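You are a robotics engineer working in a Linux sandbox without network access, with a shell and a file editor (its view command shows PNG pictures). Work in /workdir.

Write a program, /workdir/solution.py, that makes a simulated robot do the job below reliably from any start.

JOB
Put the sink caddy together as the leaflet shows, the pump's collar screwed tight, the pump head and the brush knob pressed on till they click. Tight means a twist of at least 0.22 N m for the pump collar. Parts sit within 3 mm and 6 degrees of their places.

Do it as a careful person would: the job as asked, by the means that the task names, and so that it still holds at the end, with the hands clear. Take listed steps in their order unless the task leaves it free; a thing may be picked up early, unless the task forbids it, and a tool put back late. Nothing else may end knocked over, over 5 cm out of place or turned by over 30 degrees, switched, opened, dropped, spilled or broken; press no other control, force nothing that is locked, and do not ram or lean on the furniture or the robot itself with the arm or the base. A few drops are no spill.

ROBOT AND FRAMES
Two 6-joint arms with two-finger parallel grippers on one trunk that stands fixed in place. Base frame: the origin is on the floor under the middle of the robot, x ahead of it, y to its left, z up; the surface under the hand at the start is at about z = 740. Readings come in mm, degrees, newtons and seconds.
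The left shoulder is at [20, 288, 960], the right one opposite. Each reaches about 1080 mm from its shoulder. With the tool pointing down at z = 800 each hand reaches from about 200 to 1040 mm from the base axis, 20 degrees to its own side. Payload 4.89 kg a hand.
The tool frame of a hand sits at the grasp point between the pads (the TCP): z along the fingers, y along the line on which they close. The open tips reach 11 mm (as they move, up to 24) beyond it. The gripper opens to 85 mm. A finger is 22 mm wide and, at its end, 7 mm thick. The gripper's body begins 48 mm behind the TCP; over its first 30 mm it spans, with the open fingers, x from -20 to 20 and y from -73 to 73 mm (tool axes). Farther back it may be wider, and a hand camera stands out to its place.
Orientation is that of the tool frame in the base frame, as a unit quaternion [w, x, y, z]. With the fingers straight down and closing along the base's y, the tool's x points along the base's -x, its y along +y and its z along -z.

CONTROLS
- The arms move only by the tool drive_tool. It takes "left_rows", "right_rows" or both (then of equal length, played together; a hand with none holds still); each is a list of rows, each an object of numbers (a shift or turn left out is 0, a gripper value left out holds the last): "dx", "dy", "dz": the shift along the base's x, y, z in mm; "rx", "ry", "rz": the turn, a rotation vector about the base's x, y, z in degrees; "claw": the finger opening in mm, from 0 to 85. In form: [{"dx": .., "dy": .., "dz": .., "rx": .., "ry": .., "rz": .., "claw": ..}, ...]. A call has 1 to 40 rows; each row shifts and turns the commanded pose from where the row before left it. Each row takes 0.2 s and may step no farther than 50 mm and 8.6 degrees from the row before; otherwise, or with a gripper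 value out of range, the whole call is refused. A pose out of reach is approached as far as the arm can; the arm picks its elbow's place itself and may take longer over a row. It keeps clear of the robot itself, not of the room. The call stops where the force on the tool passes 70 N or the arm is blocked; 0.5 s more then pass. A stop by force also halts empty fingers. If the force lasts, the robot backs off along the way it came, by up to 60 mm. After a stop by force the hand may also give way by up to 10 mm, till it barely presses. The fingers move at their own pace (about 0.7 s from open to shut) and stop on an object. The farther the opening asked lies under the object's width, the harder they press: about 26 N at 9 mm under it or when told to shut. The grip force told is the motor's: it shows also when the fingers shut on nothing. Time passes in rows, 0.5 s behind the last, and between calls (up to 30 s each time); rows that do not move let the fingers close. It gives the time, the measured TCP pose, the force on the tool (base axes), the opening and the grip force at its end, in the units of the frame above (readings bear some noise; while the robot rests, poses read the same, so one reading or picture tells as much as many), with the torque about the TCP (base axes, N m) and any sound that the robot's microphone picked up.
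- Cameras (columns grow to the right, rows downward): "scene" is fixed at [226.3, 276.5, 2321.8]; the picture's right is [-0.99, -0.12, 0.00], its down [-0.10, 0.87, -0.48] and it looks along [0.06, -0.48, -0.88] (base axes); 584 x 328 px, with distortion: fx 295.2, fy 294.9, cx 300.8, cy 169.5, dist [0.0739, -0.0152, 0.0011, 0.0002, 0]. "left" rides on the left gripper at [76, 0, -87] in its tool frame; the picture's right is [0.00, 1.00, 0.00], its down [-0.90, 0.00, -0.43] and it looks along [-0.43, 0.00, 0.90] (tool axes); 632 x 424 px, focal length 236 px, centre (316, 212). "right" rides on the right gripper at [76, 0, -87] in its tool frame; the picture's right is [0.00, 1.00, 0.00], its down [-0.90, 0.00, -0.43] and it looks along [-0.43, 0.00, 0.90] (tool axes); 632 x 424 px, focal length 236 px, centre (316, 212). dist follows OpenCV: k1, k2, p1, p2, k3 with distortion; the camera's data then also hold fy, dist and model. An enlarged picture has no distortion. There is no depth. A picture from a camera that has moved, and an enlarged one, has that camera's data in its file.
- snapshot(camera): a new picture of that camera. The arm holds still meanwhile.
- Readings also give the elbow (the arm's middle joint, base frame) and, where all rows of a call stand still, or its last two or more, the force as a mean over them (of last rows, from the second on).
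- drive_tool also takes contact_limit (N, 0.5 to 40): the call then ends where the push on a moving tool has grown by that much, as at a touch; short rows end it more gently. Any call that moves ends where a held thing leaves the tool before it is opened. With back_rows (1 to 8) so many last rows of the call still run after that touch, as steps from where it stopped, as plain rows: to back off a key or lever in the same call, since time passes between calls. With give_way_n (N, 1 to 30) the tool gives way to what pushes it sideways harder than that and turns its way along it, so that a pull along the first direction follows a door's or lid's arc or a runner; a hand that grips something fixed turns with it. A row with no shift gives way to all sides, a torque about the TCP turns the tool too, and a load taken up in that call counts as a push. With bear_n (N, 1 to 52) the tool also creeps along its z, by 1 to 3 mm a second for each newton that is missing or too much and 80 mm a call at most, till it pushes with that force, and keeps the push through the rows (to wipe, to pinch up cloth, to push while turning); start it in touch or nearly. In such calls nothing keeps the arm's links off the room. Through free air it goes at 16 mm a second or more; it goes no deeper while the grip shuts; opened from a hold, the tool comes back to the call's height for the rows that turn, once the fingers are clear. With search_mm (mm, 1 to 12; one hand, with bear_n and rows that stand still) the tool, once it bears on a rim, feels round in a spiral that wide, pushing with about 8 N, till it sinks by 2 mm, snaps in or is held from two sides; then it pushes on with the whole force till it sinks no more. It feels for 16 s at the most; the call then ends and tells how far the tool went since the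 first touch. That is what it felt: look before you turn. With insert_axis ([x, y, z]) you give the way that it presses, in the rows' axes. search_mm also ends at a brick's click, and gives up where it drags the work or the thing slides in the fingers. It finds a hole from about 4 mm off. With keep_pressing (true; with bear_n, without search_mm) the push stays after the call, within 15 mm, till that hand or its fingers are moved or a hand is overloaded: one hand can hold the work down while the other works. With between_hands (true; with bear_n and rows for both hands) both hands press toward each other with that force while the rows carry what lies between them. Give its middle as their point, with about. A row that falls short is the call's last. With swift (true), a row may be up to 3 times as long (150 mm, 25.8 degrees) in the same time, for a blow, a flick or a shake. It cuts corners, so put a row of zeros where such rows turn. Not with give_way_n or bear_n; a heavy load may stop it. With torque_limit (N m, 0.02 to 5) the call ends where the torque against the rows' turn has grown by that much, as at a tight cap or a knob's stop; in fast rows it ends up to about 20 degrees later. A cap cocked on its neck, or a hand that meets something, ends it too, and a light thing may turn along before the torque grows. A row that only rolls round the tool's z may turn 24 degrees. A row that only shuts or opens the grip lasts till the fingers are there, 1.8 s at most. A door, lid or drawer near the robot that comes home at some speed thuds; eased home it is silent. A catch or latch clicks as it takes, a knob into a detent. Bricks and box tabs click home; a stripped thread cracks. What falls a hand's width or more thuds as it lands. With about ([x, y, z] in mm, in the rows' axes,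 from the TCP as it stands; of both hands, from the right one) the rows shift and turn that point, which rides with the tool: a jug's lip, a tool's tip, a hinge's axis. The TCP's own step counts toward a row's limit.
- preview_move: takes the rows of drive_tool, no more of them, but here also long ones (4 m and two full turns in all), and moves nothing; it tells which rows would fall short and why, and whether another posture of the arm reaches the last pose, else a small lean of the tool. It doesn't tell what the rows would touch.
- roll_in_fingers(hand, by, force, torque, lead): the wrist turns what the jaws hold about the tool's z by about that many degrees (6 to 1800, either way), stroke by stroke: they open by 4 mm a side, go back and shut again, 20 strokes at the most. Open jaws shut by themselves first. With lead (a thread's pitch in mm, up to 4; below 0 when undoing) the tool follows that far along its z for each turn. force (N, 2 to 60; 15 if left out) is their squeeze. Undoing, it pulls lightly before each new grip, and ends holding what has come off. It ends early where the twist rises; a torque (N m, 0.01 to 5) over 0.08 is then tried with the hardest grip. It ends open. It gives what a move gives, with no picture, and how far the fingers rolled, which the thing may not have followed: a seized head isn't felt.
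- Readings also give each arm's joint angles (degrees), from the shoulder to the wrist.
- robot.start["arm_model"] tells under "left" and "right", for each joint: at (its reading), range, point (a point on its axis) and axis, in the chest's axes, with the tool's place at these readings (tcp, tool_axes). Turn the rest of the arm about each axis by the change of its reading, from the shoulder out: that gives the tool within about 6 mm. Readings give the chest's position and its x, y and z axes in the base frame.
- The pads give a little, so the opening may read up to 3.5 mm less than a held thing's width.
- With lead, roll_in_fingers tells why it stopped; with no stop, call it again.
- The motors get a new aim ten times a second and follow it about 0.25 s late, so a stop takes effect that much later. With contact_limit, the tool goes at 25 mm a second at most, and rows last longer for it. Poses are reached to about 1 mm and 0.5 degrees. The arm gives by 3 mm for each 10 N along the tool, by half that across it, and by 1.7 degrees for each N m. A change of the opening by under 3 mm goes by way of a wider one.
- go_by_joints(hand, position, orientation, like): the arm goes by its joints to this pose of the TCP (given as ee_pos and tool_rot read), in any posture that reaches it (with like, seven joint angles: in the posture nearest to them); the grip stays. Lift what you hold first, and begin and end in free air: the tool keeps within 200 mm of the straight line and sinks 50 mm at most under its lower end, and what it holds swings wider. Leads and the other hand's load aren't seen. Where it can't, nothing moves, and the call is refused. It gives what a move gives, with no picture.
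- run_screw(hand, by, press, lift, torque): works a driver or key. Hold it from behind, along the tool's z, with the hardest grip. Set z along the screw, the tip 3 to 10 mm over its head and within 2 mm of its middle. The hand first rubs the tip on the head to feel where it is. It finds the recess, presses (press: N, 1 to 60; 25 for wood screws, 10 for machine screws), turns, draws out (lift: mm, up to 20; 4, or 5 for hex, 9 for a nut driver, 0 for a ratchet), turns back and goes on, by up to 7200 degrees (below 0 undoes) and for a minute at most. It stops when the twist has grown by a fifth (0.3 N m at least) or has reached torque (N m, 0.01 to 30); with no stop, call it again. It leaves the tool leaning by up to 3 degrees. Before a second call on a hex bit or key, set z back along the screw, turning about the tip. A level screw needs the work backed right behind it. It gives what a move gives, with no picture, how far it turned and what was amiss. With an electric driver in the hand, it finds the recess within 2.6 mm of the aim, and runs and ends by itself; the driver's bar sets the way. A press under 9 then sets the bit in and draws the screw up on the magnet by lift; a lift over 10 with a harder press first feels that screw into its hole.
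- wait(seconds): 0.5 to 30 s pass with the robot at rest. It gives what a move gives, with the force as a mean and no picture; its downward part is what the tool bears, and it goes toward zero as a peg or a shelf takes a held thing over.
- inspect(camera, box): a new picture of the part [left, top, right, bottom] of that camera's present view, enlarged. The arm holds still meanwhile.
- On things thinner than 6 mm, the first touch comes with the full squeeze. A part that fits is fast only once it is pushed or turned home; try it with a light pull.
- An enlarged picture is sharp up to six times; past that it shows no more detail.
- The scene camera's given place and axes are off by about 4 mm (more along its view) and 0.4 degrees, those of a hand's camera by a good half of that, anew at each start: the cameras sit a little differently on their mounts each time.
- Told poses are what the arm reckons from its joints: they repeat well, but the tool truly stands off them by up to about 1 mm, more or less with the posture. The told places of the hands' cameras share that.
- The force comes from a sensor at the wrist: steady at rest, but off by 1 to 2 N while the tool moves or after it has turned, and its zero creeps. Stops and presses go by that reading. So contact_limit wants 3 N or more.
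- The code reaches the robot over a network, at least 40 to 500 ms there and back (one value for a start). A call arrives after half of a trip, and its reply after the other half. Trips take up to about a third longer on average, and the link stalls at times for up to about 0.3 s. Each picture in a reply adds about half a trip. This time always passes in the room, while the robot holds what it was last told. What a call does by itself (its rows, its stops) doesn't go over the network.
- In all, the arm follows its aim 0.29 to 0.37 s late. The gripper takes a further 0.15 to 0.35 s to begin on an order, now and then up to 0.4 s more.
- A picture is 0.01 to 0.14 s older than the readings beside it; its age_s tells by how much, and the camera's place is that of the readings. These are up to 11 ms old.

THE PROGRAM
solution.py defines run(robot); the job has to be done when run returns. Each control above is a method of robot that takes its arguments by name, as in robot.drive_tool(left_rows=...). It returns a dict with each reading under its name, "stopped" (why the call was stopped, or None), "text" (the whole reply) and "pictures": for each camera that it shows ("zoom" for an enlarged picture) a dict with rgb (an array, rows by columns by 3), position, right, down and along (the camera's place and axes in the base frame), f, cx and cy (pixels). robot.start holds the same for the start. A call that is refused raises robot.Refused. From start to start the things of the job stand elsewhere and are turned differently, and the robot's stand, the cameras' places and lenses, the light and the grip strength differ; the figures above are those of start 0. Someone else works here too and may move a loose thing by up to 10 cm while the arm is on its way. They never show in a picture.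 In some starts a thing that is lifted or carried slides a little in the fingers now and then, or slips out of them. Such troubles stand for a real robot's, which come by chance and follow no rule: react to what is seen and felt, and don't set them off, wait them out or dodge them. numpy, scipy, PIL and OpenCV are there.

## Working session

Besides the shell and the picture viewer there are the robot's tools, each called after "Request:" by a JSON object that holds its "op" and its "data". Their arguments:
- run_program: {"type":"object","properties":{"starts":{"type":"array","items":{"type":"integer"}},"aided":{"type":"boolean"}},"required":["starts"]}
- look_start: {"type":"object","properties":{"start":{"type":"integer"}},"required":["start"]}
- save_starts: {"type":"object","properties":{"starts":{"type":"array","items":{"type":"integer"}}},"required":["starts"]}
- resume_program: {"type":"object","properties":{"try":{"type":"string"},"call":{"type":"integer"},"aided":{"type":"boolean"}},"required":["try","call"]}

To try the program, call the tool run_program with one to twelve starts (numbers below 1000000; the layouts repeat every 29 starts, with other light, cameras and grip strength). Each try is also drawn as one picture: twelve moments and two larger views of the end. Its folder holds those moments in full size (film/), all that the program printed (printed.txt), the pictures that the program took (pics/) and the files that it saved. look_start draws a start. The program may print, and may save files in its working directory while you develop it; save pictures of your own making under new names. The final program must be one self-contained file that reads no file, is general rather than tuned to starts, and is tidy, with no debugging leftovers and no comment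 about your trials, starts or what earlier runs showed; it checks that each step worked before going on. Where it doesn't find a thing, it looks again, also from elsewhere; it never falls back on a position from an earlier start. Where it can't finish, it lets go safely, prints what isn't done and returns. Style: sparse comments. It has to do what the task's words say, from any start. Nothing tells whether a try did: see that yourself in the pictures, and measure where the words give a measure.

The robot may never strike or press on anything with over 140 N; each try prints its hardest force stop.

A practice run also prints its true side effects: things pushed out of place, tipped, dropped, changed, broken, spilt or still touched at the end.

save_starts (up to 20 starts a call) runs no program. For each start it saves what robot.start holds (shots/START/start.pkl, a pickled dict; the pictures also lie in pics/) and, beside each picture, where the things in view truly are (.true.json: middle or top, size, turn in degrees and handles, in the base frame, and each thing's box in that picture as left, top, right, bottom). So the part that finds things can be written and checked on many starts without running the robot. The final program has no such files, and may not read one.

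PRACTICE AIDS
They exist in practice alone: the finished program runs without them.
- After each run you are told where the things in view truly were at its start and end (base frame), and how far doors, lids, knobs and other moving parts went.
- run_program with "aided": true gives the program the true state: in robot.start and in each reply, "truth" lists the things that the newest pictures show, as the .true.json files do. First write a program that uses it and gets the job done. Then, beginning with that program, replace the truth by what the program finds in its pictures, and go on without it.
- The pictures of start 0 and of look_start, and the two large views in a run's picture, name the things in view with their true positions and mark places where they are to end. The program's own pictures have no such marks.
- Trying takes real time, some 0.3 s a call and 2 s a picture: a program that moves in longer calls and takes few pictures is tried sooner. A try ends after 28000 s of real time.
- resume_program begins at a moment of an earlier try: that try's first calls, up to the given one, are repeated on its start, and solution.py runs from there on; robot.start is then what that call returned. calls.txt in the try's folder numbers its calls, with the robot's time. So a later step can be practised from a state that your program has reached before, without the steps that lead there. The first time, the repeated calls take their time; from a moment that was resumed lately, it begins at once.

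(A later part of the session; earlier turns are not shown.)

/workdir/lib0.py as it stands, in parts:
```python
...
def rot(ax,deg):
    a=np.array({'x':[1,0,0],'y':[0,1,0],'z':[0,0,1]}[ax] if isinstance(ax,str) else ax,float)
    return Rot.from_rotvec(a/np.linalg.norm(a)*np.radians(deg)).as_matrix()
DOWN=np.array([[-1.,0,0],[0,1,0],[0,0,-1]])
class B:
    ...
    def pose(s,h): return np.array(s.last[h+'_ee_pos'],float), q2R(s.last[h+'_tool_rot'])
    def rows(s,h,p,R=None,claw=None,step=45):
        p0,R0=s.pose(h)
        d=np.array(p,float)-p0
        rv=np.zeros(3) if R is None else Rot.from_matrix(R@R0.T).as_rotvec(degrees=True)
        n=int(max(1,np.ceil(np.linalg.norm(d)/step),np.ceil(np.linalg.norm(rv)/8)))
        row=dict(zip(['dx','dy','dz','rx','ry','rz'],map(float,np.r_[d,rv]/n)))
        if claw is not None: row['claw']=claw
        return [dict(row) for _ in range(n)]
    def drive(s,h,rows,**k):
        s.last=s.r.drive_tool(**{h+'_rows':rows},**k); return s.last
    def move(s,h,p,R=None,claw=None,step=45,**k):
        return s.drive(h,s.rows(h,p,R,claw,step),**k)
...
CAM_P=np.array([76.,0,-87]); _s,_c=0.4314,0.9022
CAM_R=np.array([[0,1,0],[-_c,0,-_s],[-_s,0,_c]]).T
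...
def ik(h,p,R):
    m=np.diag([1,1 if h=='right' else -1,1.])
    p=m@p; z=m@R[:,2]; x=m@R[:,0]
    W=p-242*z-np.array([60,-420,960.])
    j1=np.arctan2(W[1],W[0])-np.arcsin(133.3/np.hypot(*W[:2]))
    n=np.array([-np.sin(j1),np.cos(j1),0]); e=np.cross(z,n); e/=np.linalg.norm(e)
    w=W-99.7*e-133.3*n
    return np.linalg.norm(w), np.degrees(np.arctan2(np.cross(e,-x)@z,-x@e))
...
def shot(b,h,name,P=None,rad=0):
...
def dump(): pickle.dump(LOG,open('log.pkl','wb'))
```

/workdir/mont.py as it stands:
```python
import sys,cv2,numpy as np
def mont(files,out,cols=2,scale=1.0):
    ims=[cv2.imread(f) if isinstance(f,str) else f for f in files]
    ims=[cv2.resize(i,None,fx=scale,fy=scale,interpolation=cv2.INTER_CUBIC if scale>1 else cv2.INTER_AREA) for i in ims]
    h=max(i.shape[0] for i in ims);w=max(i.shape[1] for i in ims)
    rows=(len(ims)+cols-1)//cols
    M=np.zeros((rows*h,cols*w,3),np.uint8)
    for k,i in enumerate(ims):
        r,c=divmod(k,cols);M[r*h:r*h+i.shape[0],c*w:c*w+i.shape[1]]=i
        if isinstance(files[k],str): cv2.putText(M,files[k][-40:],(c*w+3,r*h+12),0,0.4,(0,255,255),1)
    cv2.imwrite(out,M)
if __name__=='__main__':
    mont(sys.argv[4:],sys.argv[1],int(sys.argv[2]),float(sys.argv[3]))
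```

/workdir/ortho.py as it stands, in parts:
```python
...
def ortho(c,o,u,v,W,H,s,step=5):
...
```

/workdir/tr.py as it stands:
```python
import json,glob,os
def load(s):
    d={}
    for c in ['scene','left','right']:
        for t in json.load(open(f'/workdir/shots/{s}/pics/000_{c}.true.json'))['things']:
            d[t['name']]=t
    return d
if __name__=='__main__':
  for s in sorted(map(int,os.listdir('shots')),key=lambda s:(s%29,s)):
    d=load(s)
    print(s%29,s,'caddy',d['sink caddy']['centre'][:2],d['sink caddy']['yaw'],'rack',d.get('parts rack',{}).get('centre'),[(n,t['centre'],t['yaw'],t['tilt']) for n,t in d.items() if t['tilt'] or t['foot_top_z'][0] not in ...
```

View /workdir/view/a.png

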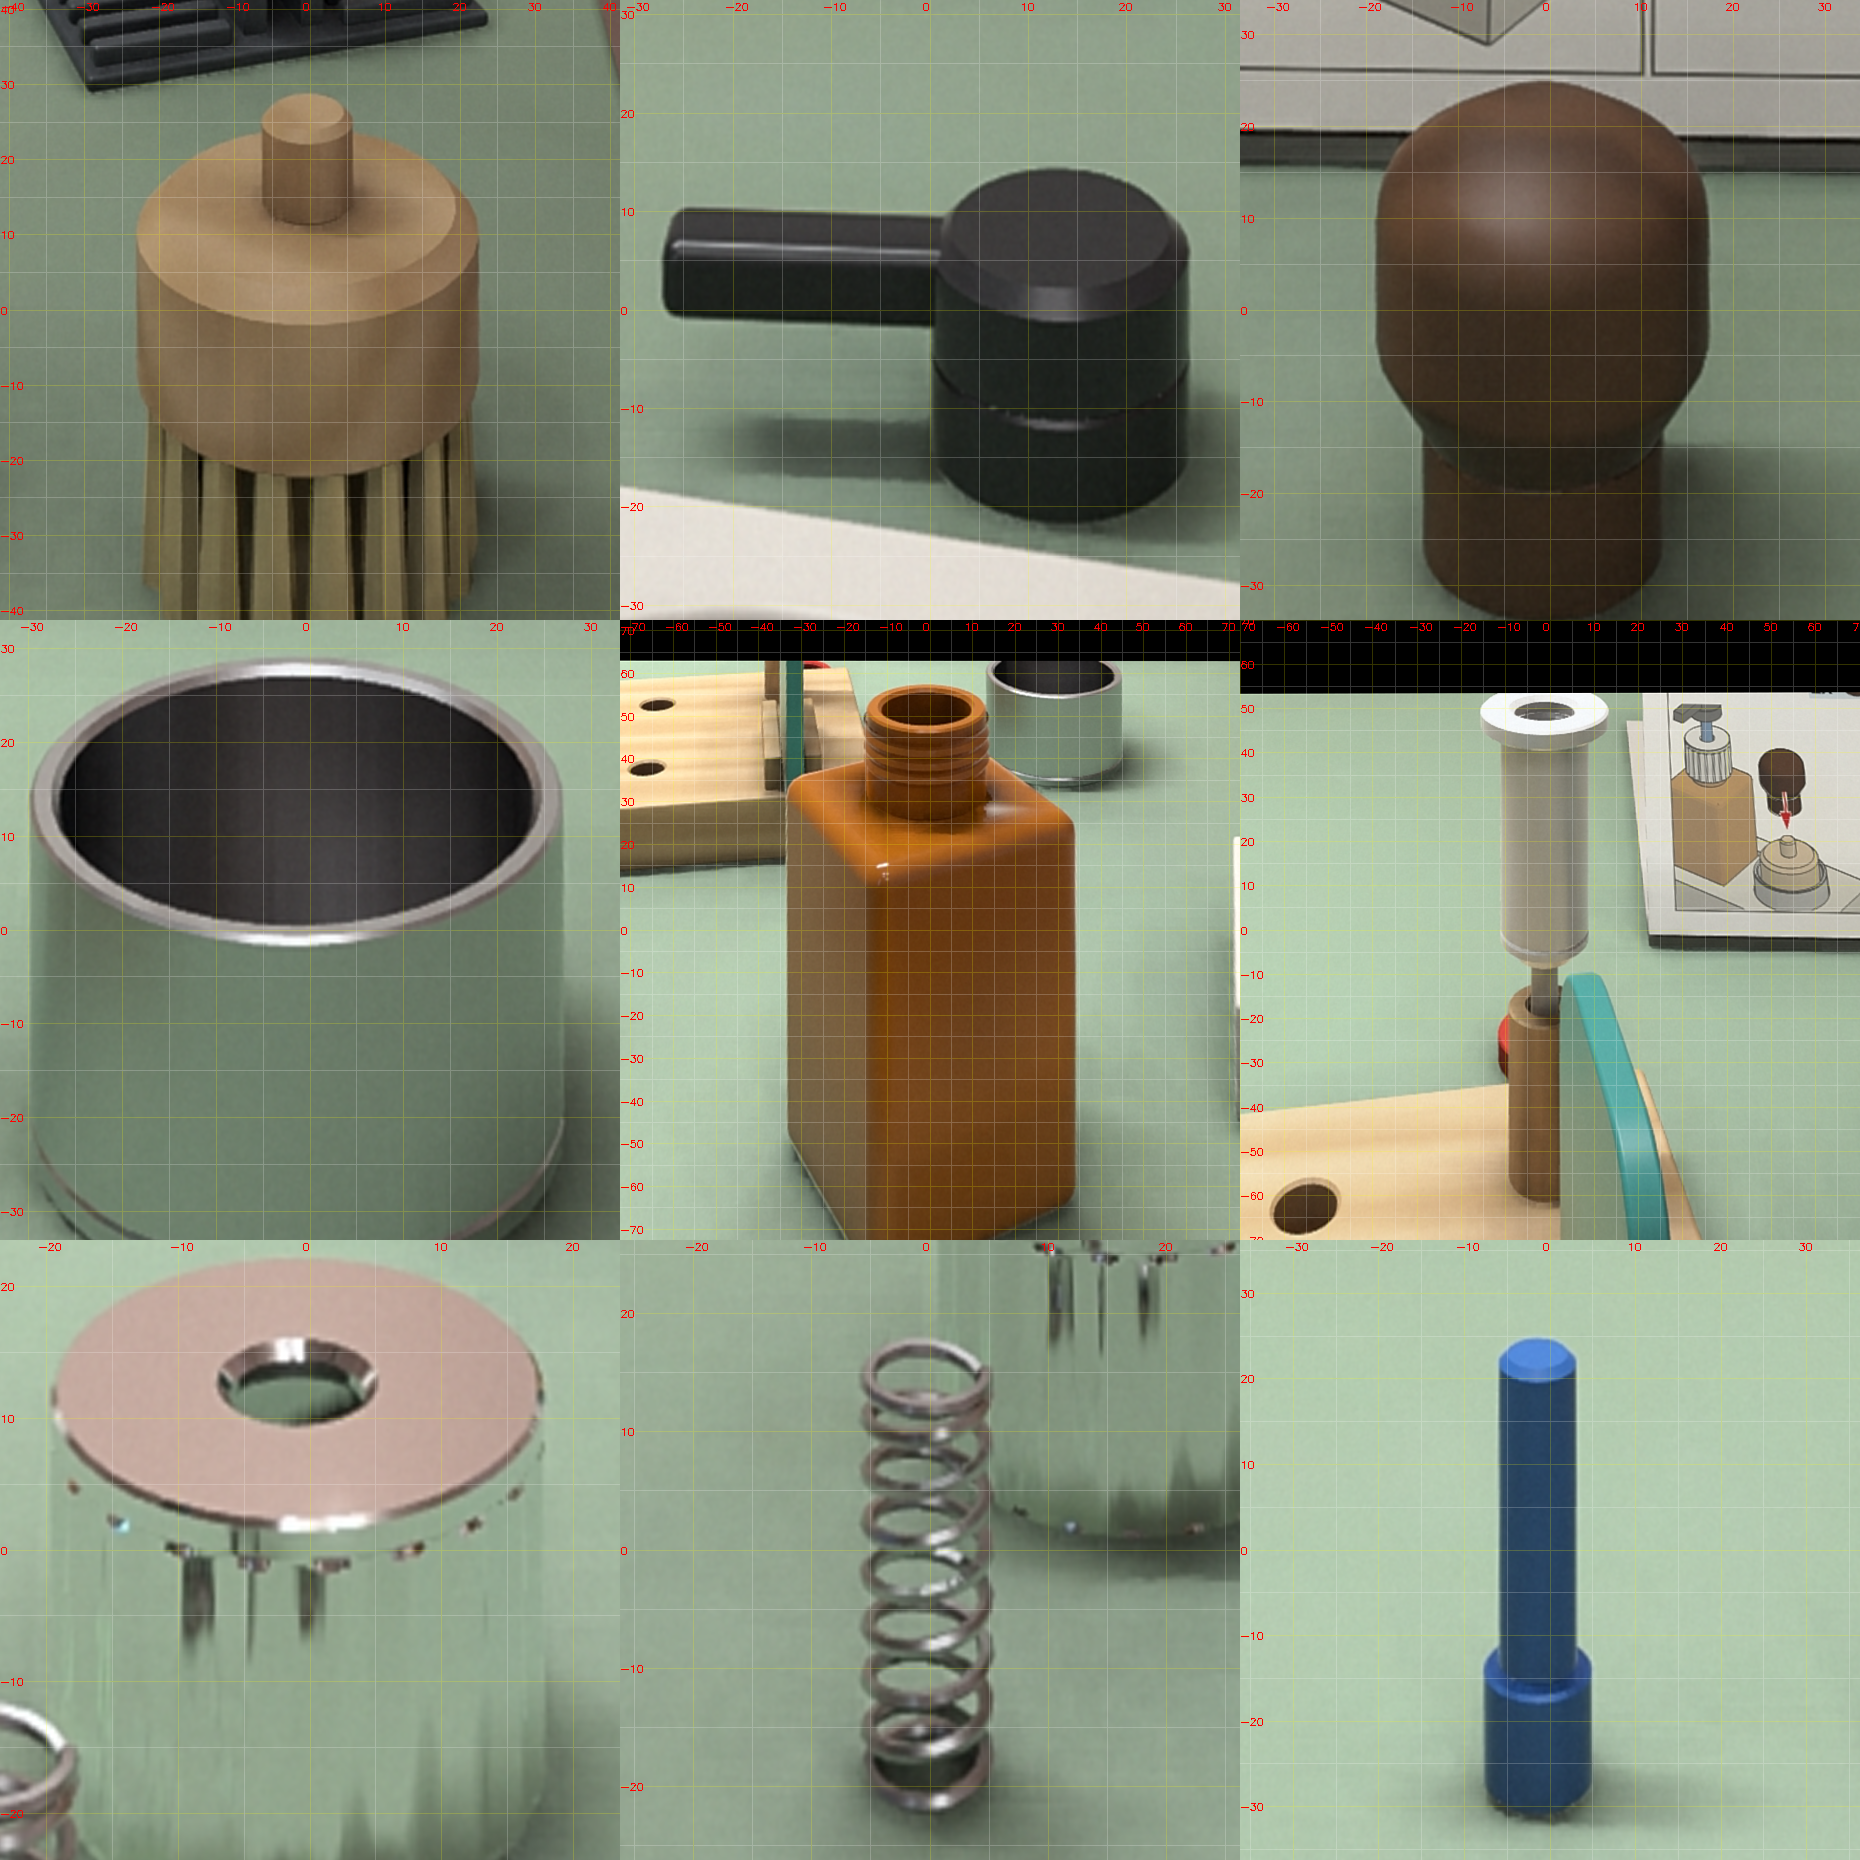

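```bash
cd /workdir; cat lib0.py > solution.py; cat >> solution.py <<'E'
def run(robot):
    b=B(robot)
    T={t['name']:t for t in robot.start['truth']}
    C=np.array(T['sink caddy']['centre'])
    for h,o,sg in (('right','left',1),('left','right',-1)):
        b.move(o,[450,550*sg,1050],DOWN)
        b.move(h,[C[0],C[1],1000],DOWN)
        print('settle',b.last[h+'_ee_pos'],b.last[h+'_tool_rot'])
        for k in range(3):
            b.drive(h,[{}]); print(b.last[h+'_ee_pos'],b.last[h+'_tool_rot'],b.last['time_s'])
        for k in range(4):
            b.drive(h,[{'dx':.3}]); print('dx',b.last[h+'_ee_pos'])
        for k in range(4):
            b.drive(h,[{'dx':-.3}]); print('-dx',b.last[h+'_ee_pos'])
        for yaw,tilt,z,ang in((0,0,930,10),(80,0,930,10),(160,0,930,10),(80,15,950,25),(0,20,930,45),(-80,0,930,15)):
            Z=rot('z',yaw*sg)
            R=Z@rot('y',-tilt)@DOWN
            cz=z+(R@CAM_P)[2]
            cp=C+Z@np.array([-(cz-C[2])*np.tan(np.radians(ang)),0,cz-C[2]])
            p=cp-R@CAM_P
            while ik(h,p,R)[0]>805: p=p+[-5,-3*sg,0]
            r=b.drive(h,b.rows(h,p,R)+[{},{}])
            print(p,r[h+'_ee_pos'],r['stopped'],r[h+'_joint angles'],ik(h,p,R))
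            shot(b,h,'caddy',C,105)
        b.drive(h,b.rows(h,[690,-110 if sg>0 else 130,880],rot('y',15)@DOWN)+[{},{}])
        p,R=b.pose(h)
        for w in (85,40,0):
            b.drive(h,[{'claw':w},{},{}]);print(b.last[h+'_grip_width'])
            for y in ((-1,1) if w==85 else (0,)):
                shot(b,h,'fing%d'%w,p+R@[0,y*46,0 if w==85 else 8],25 if w!=40 else 30)
        b.drive(h,[{'claw':85}])
        b.move(h,[690,-110 if sg>0 else 130,1000],DOWN)
    dump()
E
```

```text
(no output)
```

Request:
{"op": "run_program", "data": {"starts": [1,30,59], "aided": true}}

```text
start 1: the program ran to its end; ended at 107 s after 70 calls; force stops 0; side effects: none; picture: runs/009_start1/film.png
truly, at the start (base frame, mm): sink caddy middle [763.0, -46.0, 756.0], turned -91.0 degrees; drain grid middle [822.0, -281.0, 756.0], turned -56.0 degrees; sponge fin middle [893.0, 118.0, 799.0], turned -84.0 degrees; brush cup middle [692.0, -244.0, 758.0], turned -110.0 degrees; brush head middle [661.0, 7.0, 769.0], turned -82.0 degrees; soap bottle middle [875.0, 31.0, 794.0], turned 158.0 degrees; neck seal middle [902.0, 276.0, 744.0], turned 42.0 degrees; pump barrel middle [960.0, 125.0, 814.0], turned -84.0 degrees; pump spring middle [765.0, 132.0, 757.0], turned -141.0 degrees; pump piston middle [963.0, 29.0, 765.0], turned 131.0 degrees; brush knob middle [911.0, -159.0, 763.0], turned -58.0 degrees; pump collar middle [845.0, 325.0, 754.0], turned -84.0 degrees; pump head middle [771.0, 238.0, 751.0], turned -2.0 degrees; cracked seal middle [700.0, 470.0, 745.0], turned -90.0 degrees; new seal middle [700.0, 560.0, 745.0], turned -90.0 degrees
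truly, at the end (base frame, mm): sink caddy middle [763.0, -46.0, 756.0], turned -91.0 degrees; drain grid middle [822.0, -281.0, 756.0], turned -56.0 degrees; sponge fin middle [893.0, 118.0, 799.0], turned -84.0 degrees; brush cup middle [692.0, -244.0, 758.0], turned -110.0 degrees; brush head middle [661.0, 7.0, 769.0], turned -82.0 degrees; soap bottle middle [875.0, 31.0, 794.0], turned 158.0 degrees; neck seal middle [902.0, 276.0, 744.0], turned 42.0 degrees; pump barrel middle [960.0, 125.0, 814.0], turned -84.0 degrees; pump spring middle [765.0, 132.0, 757.0], turned -141.0 degrees; brush knob middle [911.0, -159.0, 763.0], turned -58.0 degrees; pump collar middle [845.0, 325.0, 754.0], turned -84.0 degrees; pump head middle [771.0, 238.0, 751.0], turned -2.0 degrees; parts rack middle [928.0, 147.0, 770.0], turned -84.0 degrees; cracked seal middle [700.0, 470.0, 745.0], turned -90.0 degrees
45.9, 930.1] None [17.7, 49.8, 0.0, 49.3, 99.0, 90.0, 17.7] (np.float64(743.191466866313), np.float64(17.710277172100124))
[768.20573934 -16.47678514 930.        ] [768.3, -16.5, 929.7] None [20.2, 48.5, 0.0, 51.7, 100.2, 90.1, -60.0] (np.float64(735.6350817809777), np.float64(-59.73860673115148))
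[734.82927626 -35.74669508 930.        ] [735.6, -35.4, 930.4] None [19.7, 42.4, 0.0, 62.7, 105.2, 90.0, -140.1] (np.float64(698.292684666067), np.float64(-140.2264901855522))
[758.73692022 -70.17712686 950.        ] [758.4, -70.9, 949.4] None [12.3, 37.9, 0.0, 70.3, 114.1, 76.0, -67.1] (np.float64(669.5687965696333), np.float64(-66.85871960830157))
[634.41266453 -46.         930.        ] [634.4, -45.3, 929.9] None [24.9, 25.5, 0.0, 98.3, 142.1, 98.5, 23.9] (np.float64(534.9576253952554), np.float64(23.469319968740955))
[764.05322148 -51.97311584 930.        ] [764.3, -51.5, 930.3] None [17.8, 45.1, 0.0, 57.8, 102.9, 89.7, 97.4] (np.float64(715.6007828121354), np.float64(97.93781806443629))
85.1
40.0
0.0
settle [763.3, -45.5, 1000.3] [0.0, 0.001, 1.0, 0.001]
[763.5, -45.4, 1000.8] [0.0, 0.001, 1.0, 0.0] 60.0
[763.7, -45.2, 1001.0] [0.0, 0.001, 1.0, 0.0] 61.0
[763.7, -45.2, 1001.0] [0.0, 0.001, 1.0, 0.0] 62.1
dx [763.7, -45.2, 1001.0]
dx [763.7, -45.2, 1001.0]
dx [763.7, -45.2, 1001.0]
dx [764.4, -44.9, 1000.7]
-dx [764.3, -44.9, 1000.8]
-dx [763.6, -45.2, 1001.1]
-dx [763.7, -45.0, 1000.8]
-dx [763.7, -45.0, 1000.9]
[792.97865804 -46.         930.        ] [792.5, -46.3, 929.5] None [23.6, 59.4, 0.0, 31.3, 90.7, 90.0, 24.0] (np.float64(787.6470341356206), np.float64(23.61854110606017))
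[768.20573934 -75.52321486 930.        ] [768.8, -75.4, 929.8] None [26.0, 58.5, 0.0, 33.1, 91.5, 89.9, -54.1] (np.float64(783.5334211955028), np.float64(-53.89154205696478))
[734.82927626 -56.25330492 930.        ] [734.4, -56.6, 929.6] None [25.9, 50.4, 0.0, 48.3, 98.7, 90.0, -134.2] (np.float64(746.1831625701184), np.float64(-134.07534627153015))
[758.73692022 -21.82287314 950.        ] [758.4, -21.4, 951.3] None [19.2, 43.8, 0.0, 60.1, 111.3, 77.1, -59.9] (np.float64(707.7986513090452), np.float64(-59.98556070756997))
[634.41266453 -46.         930.        ] [634.0, -46.0, 929.9] None [32.1, 32.1, 0.0, 87.4, 136.9, 100.5, 30.2] (np.float64(593.1765801985114), np.float64(30.534760143281744))
[764.05322148 -40.02688416 930.        ] [764.0, -40.7, 929.5] None [24.1, 53.2, 0.0, 43.1, 96.4, 90.3, 104.3] (np.float64(760.8227120642786), np.float64(104.04079618613508))
85.1
40.5
0.0

start 30: the program ran to its end; ended at 98 s after 70 calls; force stops 0; side effects: none; picture: runs/009_start30/film.png
truly, at the start (base frame, mm): sink caddy middle [763.0, -46.0, 756.0], turned -91.0 degrees; drain grid middle [822.0, -281.0, 756.0], turned -56.0 degrees; sponge fin middle [892.0, 119.0, 799.0], turned -84.0 degrees; brush cup middle [692.0, -244.0, 758.0], turned -110.0 degrees; brush head middle [661.0, 8.0, 769.0], turned -82.0 degrees; soap bottle middle [875.0, 31.0, 794.0], turned 158.0 degrees; neck seal middle [902.0, 277.0, 744.0], turned 42.0 degrees; pump barrel middle [960.0, 125.0, 814.0], turned -84.0 degrees; pump spring middle [765.0, 133.0, 757.0], turned -141.0 degrees; pump piston middle [963.0, 29.0, 765.0], turned 131.0 degrees; brush knob middle [911.0, -158.0, 763.0], turned -58.0 degrees; pump collar middle [845.0, 325.0, 754.0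], turned -84.0 degrees; pump head middle [771.0, 238.0, 751.0], turned -2.0 degrees; cracked seal middle [700.0, 470.0, 745.0], turned -90.0 degrees; new seal middle [700.0, 560.0, 745.0], turned -90.0 degrees; scrap tray middle [860.0, 500.0, 752.0], turned -90.0 degrees
truly, at the end (base frame, mm): sink caddy middle [763.0, -46.0, 756.0], turned -91.0 degrees; drain grid middle [822.0, -281.0, 756.0], turned -56.0 degrees; sponge fin middle [892.0, 119.0, 799.0], turned -84.0 degrees; brush cup middle [692.0, -244.0, 758.0], turned -110.0 degrees; brush head middle [661.0, 8.0, 769.0], turned -82.0 degrees; soap bottle middle [875.0, 31.0, 794.0], turned 158.0 degrees; neck seal middle [902.0, 277.0, 744.0], turned 42.0 degrees; pump barrel middle [960.0, 125.0, 814.0], turned -84.0 degrees; pump spring middle [765.0, 133.0, 757.0], turned -141.0 degrees; brush knob middle [911.0, -158.0, 763.0], turned -58.0 degrees; pump collar middle [845.0, 325.0, 754.0], turned -84.0 degrees; pump head middle [771.0, 238.0, 751.0], turned -2.0 degrees; parts rack middle [928.0, 147.0, 770.0], turned -84.0 degrees; cracked seal middle [700.0, 470.0, 745.0], turned -90.0 degrees
792.5, -46.9, 929.8] None [17.6, 49.8, 0.0, 49.5, 99.2, 90.0, 17.6] (np.float64(743.191466866313), np.float64(17.710277172100124))
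[768.20573934 -16.47678514 930.        ] [768.4, -15.3, 929.4] None [20.3, 48.6, 0.0, 51.6, 100.2, 89.9, -59.7] (np.float64(735.6350817809777), np.float64(-59.73860673115148))
[734.82927626 -35.74669508 930.        ] [734.3, -35.7, 931.3] None [19.7, 42.3, 0.0, 62.7, 104.9, 89.8, -140.1] (np.float64(698.292684666067), np.float64(-140.2264901855522))
[758.73692022 -70.17712686 950.        ] [758.7, -69.9, 950.0] None [12.5, 38.0, 0.0, 70.0, 113.8, 76.5, -67.0] (np.float64(669.5687965696333), np.float64(-66.85871960830157))
[634.41266453 -46.         930.        ] [634.2, -45.7, 929.8] None [24.7, 25.3, 0.0, 98.8, 142.8, 98.0, 23.5] (np.float64(534.9576253952554), np.float64(23.469319968740955))
[764.05322148 -51.97311584 930.        ] [764.0, -52.3, 930.1] None [17.8, 45.2, 0.0, 57.7, 102.6, 89.9, 97.9] (np.float64(715.6007828121354), np.float64(97.93781806443629))
85.2
39.6
0.0
settle [763.0, -46.1, 1000.4] [0.0, 0.0, 1.0, 0.002]
[763.5, -45.4, 1000.5] [0.0, 0.0, 1.0, 0.0] 55.2
[763.5, -45.4, 1000.5] [0.0, 0.0, 1.0, 0.0] 56.1
[763.5, -45.4, 1000.5] [0.0, 0.0, 1.0, 0.0] 57.1
dx [763.5, -45.4, 1000.5]
dx [764.4, -45.2, 1000.4]
dx [764.3, -45.2, 1000.5]
dx [764.3, -45.2, 1000.5]
-dx [764.3, -45.2, 1000.5]
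-dx [764.3, -45.2, 1000.5]
-dx [764.3, -45.2, 1000.5]
-dx [763.5, -45.5, 1000.6]
[792.97865804 -46.         930.        ] [793.4, -46.1, 929.9] None [23.6, 59.6, 0.0, 30.9, 90.4, 90.0, 23.6] (np.float64(787.6470341356206), np.float64(23.61854110606017))
[768.20573934 -75.52321486 930.        ] [767.4, -75.6, 929.8] None [26.1, 58.2, 0.0, 33.5, 91.7, 89.9, -53.8] (np.float64(783.5334211955028), np.float64(-53.89154205696478))
[734.82927626 -56.25330492 930.        ] [734.5, -55.6, 929.8] None [25.8, 50.4, 0.0, 48.3, 98.5, 90.0, -134.2] (np.float64(746.1831625701184), np.float64(-134.07534627153015))
[758.73692022 -21.82287314 950.        ] [759.0, -21.2, 949.8] None [19.1, 43.8, 0.0, 60.6, 112.1, 77.1, -60.1] (np.float64(707.7986513090452), np.float64(-59.98556070756997))
[634.41266453 -46.         930.        ] [635.0, -46.6, 929.5] None [32.0, 32.3, 0.0, 87.0, 136.6, 100.3, 30.5] (np.float64(593.1765801985114), np.float64(30.534760143281744))
[764.05322148 -40.02688416 930.        ] [763.4, -39.7, 929.8] None [23.9, 53.2, 0.0, 43.1, 96.1, 89.8, 103.7] (np.float64(760.8227120642786), np.float64(104.04079618613508))
85.2
39.9
0.0

start 59: the program ran to its end; ended at 99 s after 70 calls; force stops 0; side effects: none; picture: runs/009_start59/film.png
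truly, at the start (base frame, mm): sink caddy middle [763.0, -46.0, 756.0], turned -91.0 degrees; drain grid middle [822.0, -281.0, 756.0], turned -56.0 degrees; sponge fin middle [893.0, 118.0, 799.0], turned -84.0 degrees; brush cup middle [692.0, -244.0, 758.0], turned -110.0 degrees; brush head middle [661.0, 7.0, 769.0], turned -82.0 degrees; soap bottle middle [875.0, 31.0, 794.0], turned 158.0 degrees; neck seal middle [902.0, 276.0, 744.0], turned 42.0 degrees; pump barrel middle [960.0, 125.0, 814.0], turned -84.0 degrees; pump spring middle [765.0, 132.0, 757.0], turned -141.0 degrees; pump piston middle [963.0, 29.0, 765.0], turned 131.0 degrees; brush knob middle [911.0, -159.0, 763.0], turned -58.0 degrees; pump collar middle [845.0, 325.0, 754.0], turned -84.0 degrees; pump head middle [771.0, 238.0, 751.0], turned -2.0 degrees; cracked seal middle [700.0, 470.0, 745.0], turned -90.0 degrees; new seal middle [700.0, 560.0, 745.0], turned -90.0 degrees; scrap tray middle [860.0, 500.0, 752.0], turned -90.0 degrees
truly, at the end (base frame, mm): sink caddy middle [763.0, -46.0, 756.0], turned -91.0 degrees; drain grid middle [822.0, -281.0, 756.0], turned -56.0 degrees; sponge fin middle [893.0, 118.0, 799.0], turned -84.0 degrees; brush cup middle [692.0, -244.0, 758.0], turned -110.0 degrees; brush head middle [661.0, 7.0, 769.0], turned -82.0 degrees; soap bottle middle [875.0, 31.0, 794.0], turned 158.0 degrees; neck seal middle [902.0, 276.0, 744.0], turned 42.0 degrees; pump spring middle [765.0, 132.0, 757.0], turned -141.0 degrees; pump piston middle [963.0, 29.0, 765.0], turned 131.0 degrees; brush knob middle [911.0, -159.0, 763.0], turned -58.0 degrees; pump collar middle [845.0, 325.0, 754.0], turned -84.0 degrees; pump head middle [771.0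, 238.0, 751.0], turned -2.0 degrees; parts rack middle [928.0, 147.0, 770.0], turned -84.0 degrees; cracked seal middle [700.0, 470.0, 745.0], turned -90.0 degrees
.3, 930.1] None [17.6, 49.9, 0.0, 49.1, 99.0, 90.0, 17.7] (np.float64(743.191466866313), np.float64(17.710277172100124))
[768.20573934 -16.47678514 930.        ] [768.5, -16.0, 929.7] None [20.2, 48.5, 0.0, 51.7, 100.2, 90.0, -60.1] (np.float64(735.6350817809777), np.float64(-59.73860673115148))
[734.82927626 -35.74669508 930.        ] [734.3, -36.0, 930.1] None [19.7, 42.2, 0.0, 62.9, 105.2, 89.9, -140.4] (np.float64(698.292684666067), np.float64(-140.2264901855522))
[758.73692022 -70.17712686 950.        ] [758.1, -70.5, 950.1] None [12.4, 37.8, 0.0, 70.4, 114.1, 76.3, -67.1] (np.float64(669.5687965696333), np.float64(-66.85871960830157))
[634.41266453 -46.         930.        ] [635.3, -45.9, 930.2] None [24.7, 25.4, 0.0, 98.3, 142.2, 98.3, 23.6] (np.float64(534.9576253952554), np.float64(23.469319968740955))
[764.05322148 -51.97311584 930.        ] [763.5, -52.6, 930.3] None [17.8, 44.7, 0.0, 58.6, 103.7, 90.0, 97.8] (np.float64(715.6007828121354), np.float64(97.93781806443629))
85.1
40.0
0.0
settle [763.2, -45.8, 999.8] [-0.001, 0.001, 1.0, 0.001]
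[763.9, -45.7, 1000.3] [0.0, 0.001, 1.0, 0.0] 57.1
[763.9, -45.7, 1000.3] [0.0, 0.001, 1.0, 0.0] 58.0
[763.9, -45.7, 1000.3] [0.0, 0.001, 1.0, 0.0] 59.0
dx [763.9, -45.7, 1000.3]
dx [763.9, -45.7, 1000.3]
dx [765.0, -45.3, 1000.6]
dx [765.0, -45.4, 1000.5]
-dx [765.0, -45.4, 1000.5]
-dx [765.0, -45.4, 1000.5]
-dx [763.7, -45.8, 1000.4]
-dx [763.7, -45.8, 1000.3]
[792.97865804 -46.         930.        ] [792.7, -46.0, 929.9] None [23.6, 59.4, 0.0, 31.2, 90.6, 90.0, 23.5] (np.float64(787.6470341356206), np.float64(23.61854110606017))
[768.20573934 -75.52321486 930.        ] [768.8, -76.2, 930.3] None [26.1, 58.5, 0.0, 32.8, 91.4, 89.9, -54.0] (np.float64(783.5334211955028), np.float64(-53.89154205696478))
[734.82927626 -56.25330492 930.        ] [735.0, -55.3, 930.2] None [25.8, 50.3, 0.0, 48.5, 98.8, 90.0, -134.3] (np.float64(746.1831625701184), np.float64(-134.07534627153015))
[758.73692022 -21.82287314 950.        ] [758.7, -22.6, 950.1] None [19.2, 44.2, 0.0, 59.6, 111.0, 77.1, -59.7] (np.float64(707.7986513090452), np.float64(-59.98556070756997))
[634.41266453 -46.         930.        ] [634.9, -46.1, 929.8] None [32.1, 32.3, 0.0, 86.9, 136.3, 100.6, 30.4] (np.float64(593.1765801985114), np.float64(30.534760143281744))
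[764.05322148 -40.02688416 930.        ] [763.8, -39.0, 930.0] None [23.9, 53.0, 0.0, 43.4, 96.4, 89.8, 103.9] (np.float64(760.8227120642786), np.float64(104.04079618613508))
85.1
40.0
0.0
```

```bash
cd /workdir; ls runs; cat runs/*start30/printed.txt | cut -c1-200
```

```text
003_start1
004_start0
005_start0
008_start0
009_start1
009_start30
009_start59
settle [762.5, -46.0, 1000.6] [-0.002, 0.0, 1.0, -0.001]
[762.6, -46.4, 1000.2] [0.0, 0.0, 1.0, 0.0] 5.1
[762.5, -46.4, 1000.2] [0.0, 0.0, 1.0, 0.0] 6.0
[762.5, -46.4, 1000.2] [0.0, 0.0, 1.0, 0.0] 7.0
dx [763.4, -46.2, 1000.6]
dx [763.4, -46.1, 1000.5]
dx [763.4, -46.1, 1000.5]
dx [764.4, -46.0, 1000.4]
-dx [763.1, -45.9, 1000.2]
-dx [763.1, -45.9, 1000.3]
-dx [763.1, -45.9, 1000.3]
-dx [763.1, -45.9, 1000.3]
[792.97865804 -46.         930.        ] [792.5, -46.9, 929.8] None [17.6, 49.8, 0.0, 49.5, 99.2, 90.0, 17.6] (np.float64(743.191466866313), np.float64(17.710277172100124))
[768.20573934 -16.47678514 930.        ] [768.4, -15.3, 929.4] None [20.3, 48.6, 0.0, 51.6, 100.2, 89.9, -59.7] (np.float64(735.6350817809777), np.float64(-59.73860673115148))
[734.82927626 -35.74669508 930.        ] [734.3, -35.7, 931.3] None [19.7, 42.3, 0.0, 62.7, 104.9, 89.8, -140.1] (np.float64(698.292684666067), np.float64(-140.2264901855522))
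[758.73692022 -70.17712686 950.        ] [758.7, -69.9, 950.0] None [12.5, 38.0, 0.0, 70.0, 113.8, 76.5, -67.0] (np.float64(669.5687965696333), np.float64(-66.85871960830157))
[634.41266453 -46.         930.        ] [634.2, -45.7, 929.8] None [24.7, 25.3, 0.0, 98.8, 142.8, 98.0, 23.5] (np.float64(534.9576253952554), np.float64(23.469319968740955))
[764.05322148 -51.97311584 930.        ] [764.0, -52.3, 930.1] None [17.8, 45.2, 0.0, 57.7, 102.6, 89.9, 97.9] (np.float64(715.6007828121354), np.float64(97.93781806443629))
85.2
39.6
0.0
settle [763.0, -46.1, 1000.4] [0.0, 0.0, 1.0, 0.002]
[763.5, -45.4, 1000.5] [0.0, 0.0, 1.0, 0.0] 55.2
[763.5, -45.4, 1000.5] [0.0, 0.0, 1.0, 0.0] 56.1
[763.5, -45.4, 1000.5] [0.0, 0.0, 1.0, 0.0] 57.1
dx [763.5, -45.4, 1000.5]
dx [764.4, -45.2, 1000.4]
dx [764.3, -45.2, 1000.5]
dx [764.3, -45.2, 1000.5]
-dx [764.3, -45.2, 1000.5]
-dx [764.3, -45.2, 1000.5]
-dx [764.3, -45.2, 1000.5]
-dx [763.5, -45.5, 1000.6]
[792.97865804 -46.         930.        ] [793.4, -46.1, 929.9] None [23.6, 59.6, 0.0, 30.9, 90.4, 90.0, 23.6] (np.float64(787.6470341356206), np.float64(23.61854110606017))
[768.20573934 -75.52321486 930.        ] [767.4, -75.6, 929.8] None [26.1, 58.2, 0.0, 33.5, 91.7, 89.9, -53.8] (np.float64(783.5334211955028), np.float64(-53.89154205696478))
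[734.82927626 -56.25330492 930.        ] [734.5, -55.6, 929.8] None [25.8, 50.4, 0.0, 48.3, 98.5, 90.0, -134.2] (np.float64(746.1831625701184), np.float64(-134.07534627153015))
[758.73692022 -21.82287314 950.        ] [759.0, -21.2, 949.8] None [19.1, 43.8, 0.0, 60.6, 112.1, 77.1, -60.1] (np.float64(707.7986513090452), np.float64(-59.98556070756997))
[634.41266453 -46.         930.        ] [635.0, -46.6, 929.5] None [32.0, 32.3, 0.0, 87.0, 136.6, 100.3, 30.5] (np.float64(593.1765801985114), np.float64(30.534760143281744))
[764.05322148 -40.02688416 930.        ] [763.4, -39.7, 929.8] None [23.9, 53.2, 0.0, 43.1, 96.1, 89.8, 103.7] (np.float64(760.8227120642786), np.float64(104.04079618613508))
85.2
39.9
0.0
```

```bash
cd /workdir; python3 mont.py view/a.png 4 0.75 runs/009_start1/*fing*.png runs/009_start30/0*fing*.png
```

```text
(no output)
```

View /workdir/view/a.png

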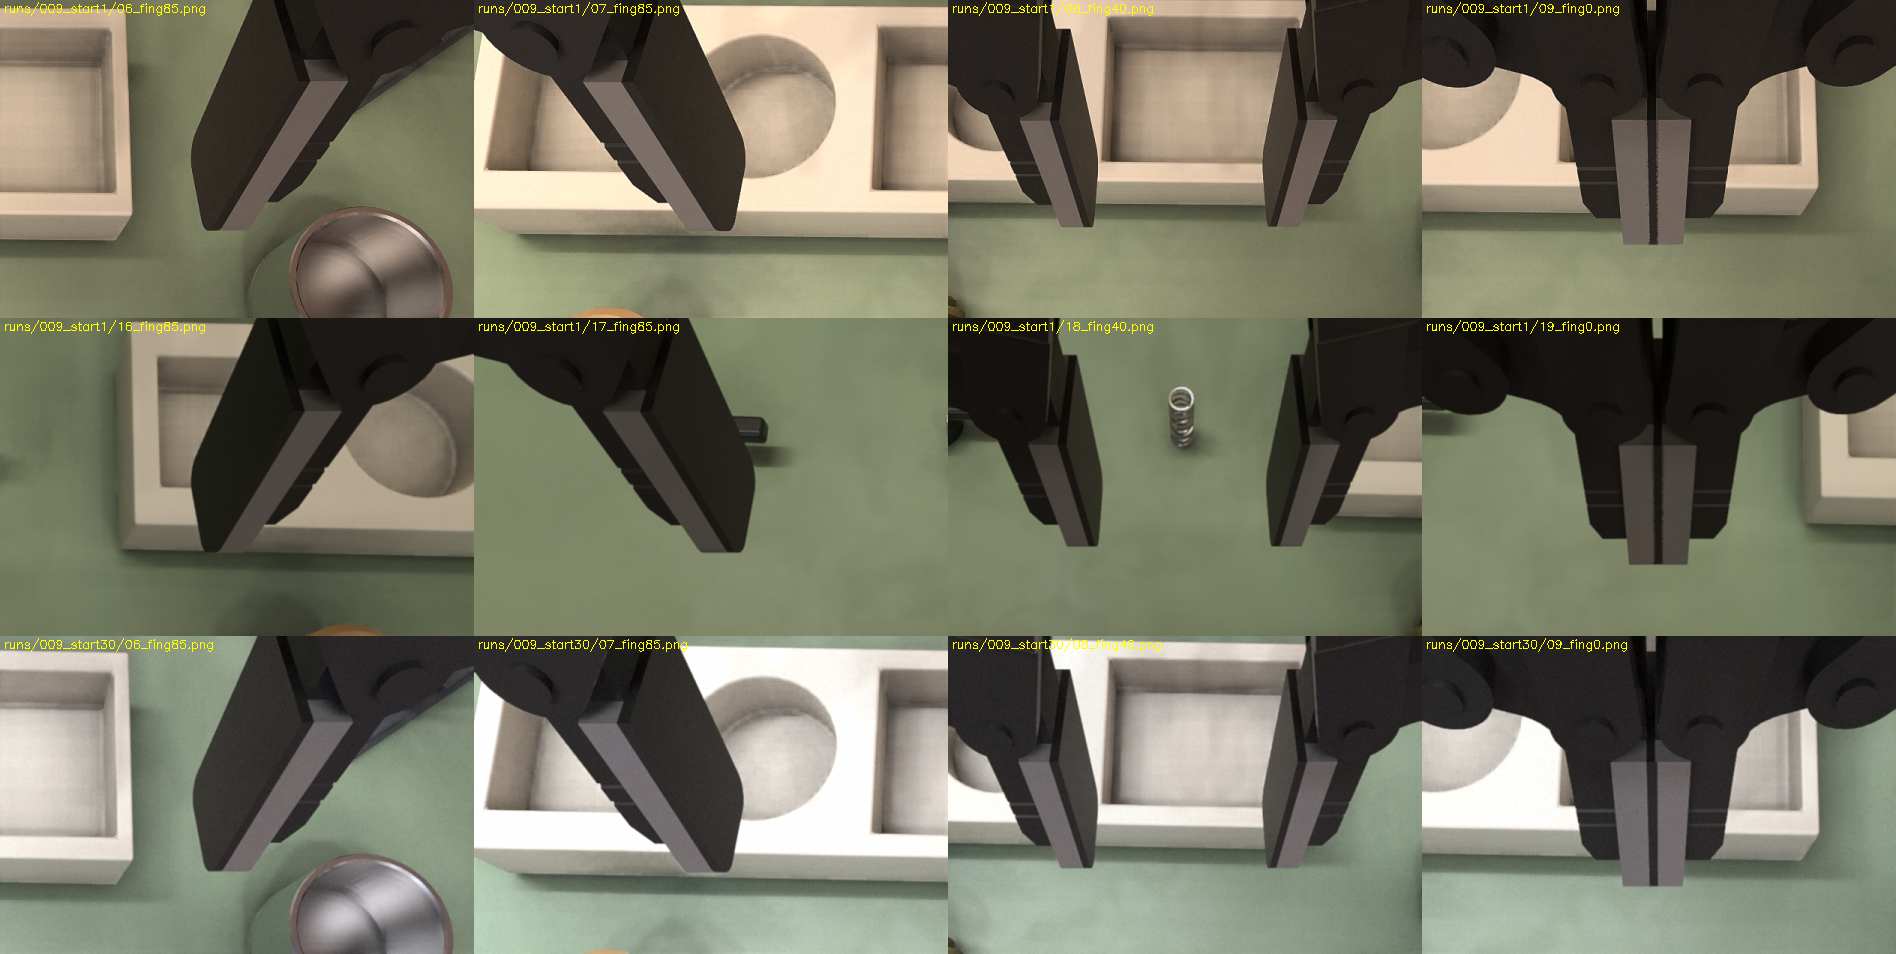

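```bash
cd /workdir; cat > t1.py <<'E'
from ortho import *
L=pickle.load(open('runs/009_start1/log.pkl','rb'));T=load(1)
def top(l,t,z,W,H,s):
    R=rot('z',t['yaw']);return ortho(l['cam'],np.array(t['centre'][:2]+[z]),R[:,0],R[:,1],W,H,s)
a=top(L[0],T['sink caddy'],772,260,100,7)
L0=pickle.load(open('runs/008_start0/log.pkl','rb'));T0=load(0)
b=[top(L0[2],T0['drain grid'],772,86.6,86.6,7),top(L0[12],T0['soap bottle'],848,60.6,60.6,10),top(L0[21],T0['parts rack'],762,151.5,151.5,4)]
c=[top(L0[16],T0['pump barrel'],866,40.4,40.4,15),top(L0[22],T0['pump collar'],769,40.4,40.4,15),top(L0[14],T0['parts rack'],762,151.5,151.5,4)]
cv2.imwrite('view/a.png',np.vstack([a[:,:1815],np.hstack(b)[:,:1815],np.hstack(c)[:,:1815]]))
for s in (1,30,59):
  L=pickle.load(open(f'runs/009_start{s}/log.pkl','rb'))
  for h in('left','right'):
    X=[]
    for l in L:
        if l['hand']!=h: continue
        c=l['cam'];A=np.stack([c['right'],c['down'],c['along']],1)
        X.append(np.r_[l['R'].T@(c['position']-l['p']),Rot.from_matrix(CAM_R.T@l['R'].T@A).as_rotvec(degrees=True)])
    print(s,h,np.mean(X,0),np.std(X,0))
E
python3 t1.py
```

```text
1 left [ 75.5   -0.13 -86.34   0.07  -0.01   0.04] [0.19 0.17 0.13 0.03 0.07 0.04]
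1 right [ 76.16  -0.39 -87.26   0.03  -0.03   0.06] [0.41 0.57 0.16 0.03 0.05 0.04]
30 left [ 75.65   0.08 -86.36   0.08   0.03  -0.04] [0.29 0.09 0.13 0.04 0.03 0.04]
30 right [ 75.33  -0.46 -87.58   0.12   0.03  -0.02] [0.6  0.58 0.25 0.04 0.02 0.03]
59 left [ 75.68   0.07 -86.38   0.12   0.01   0.01] [0.16 0.14 0.21 0.03 0.04 0.05]
59 right [ 75.72   0.61 -87.34   0.13  -0.01   0.  ] [0.52 0.53 0.15 0.06 0.04 0.04]
```

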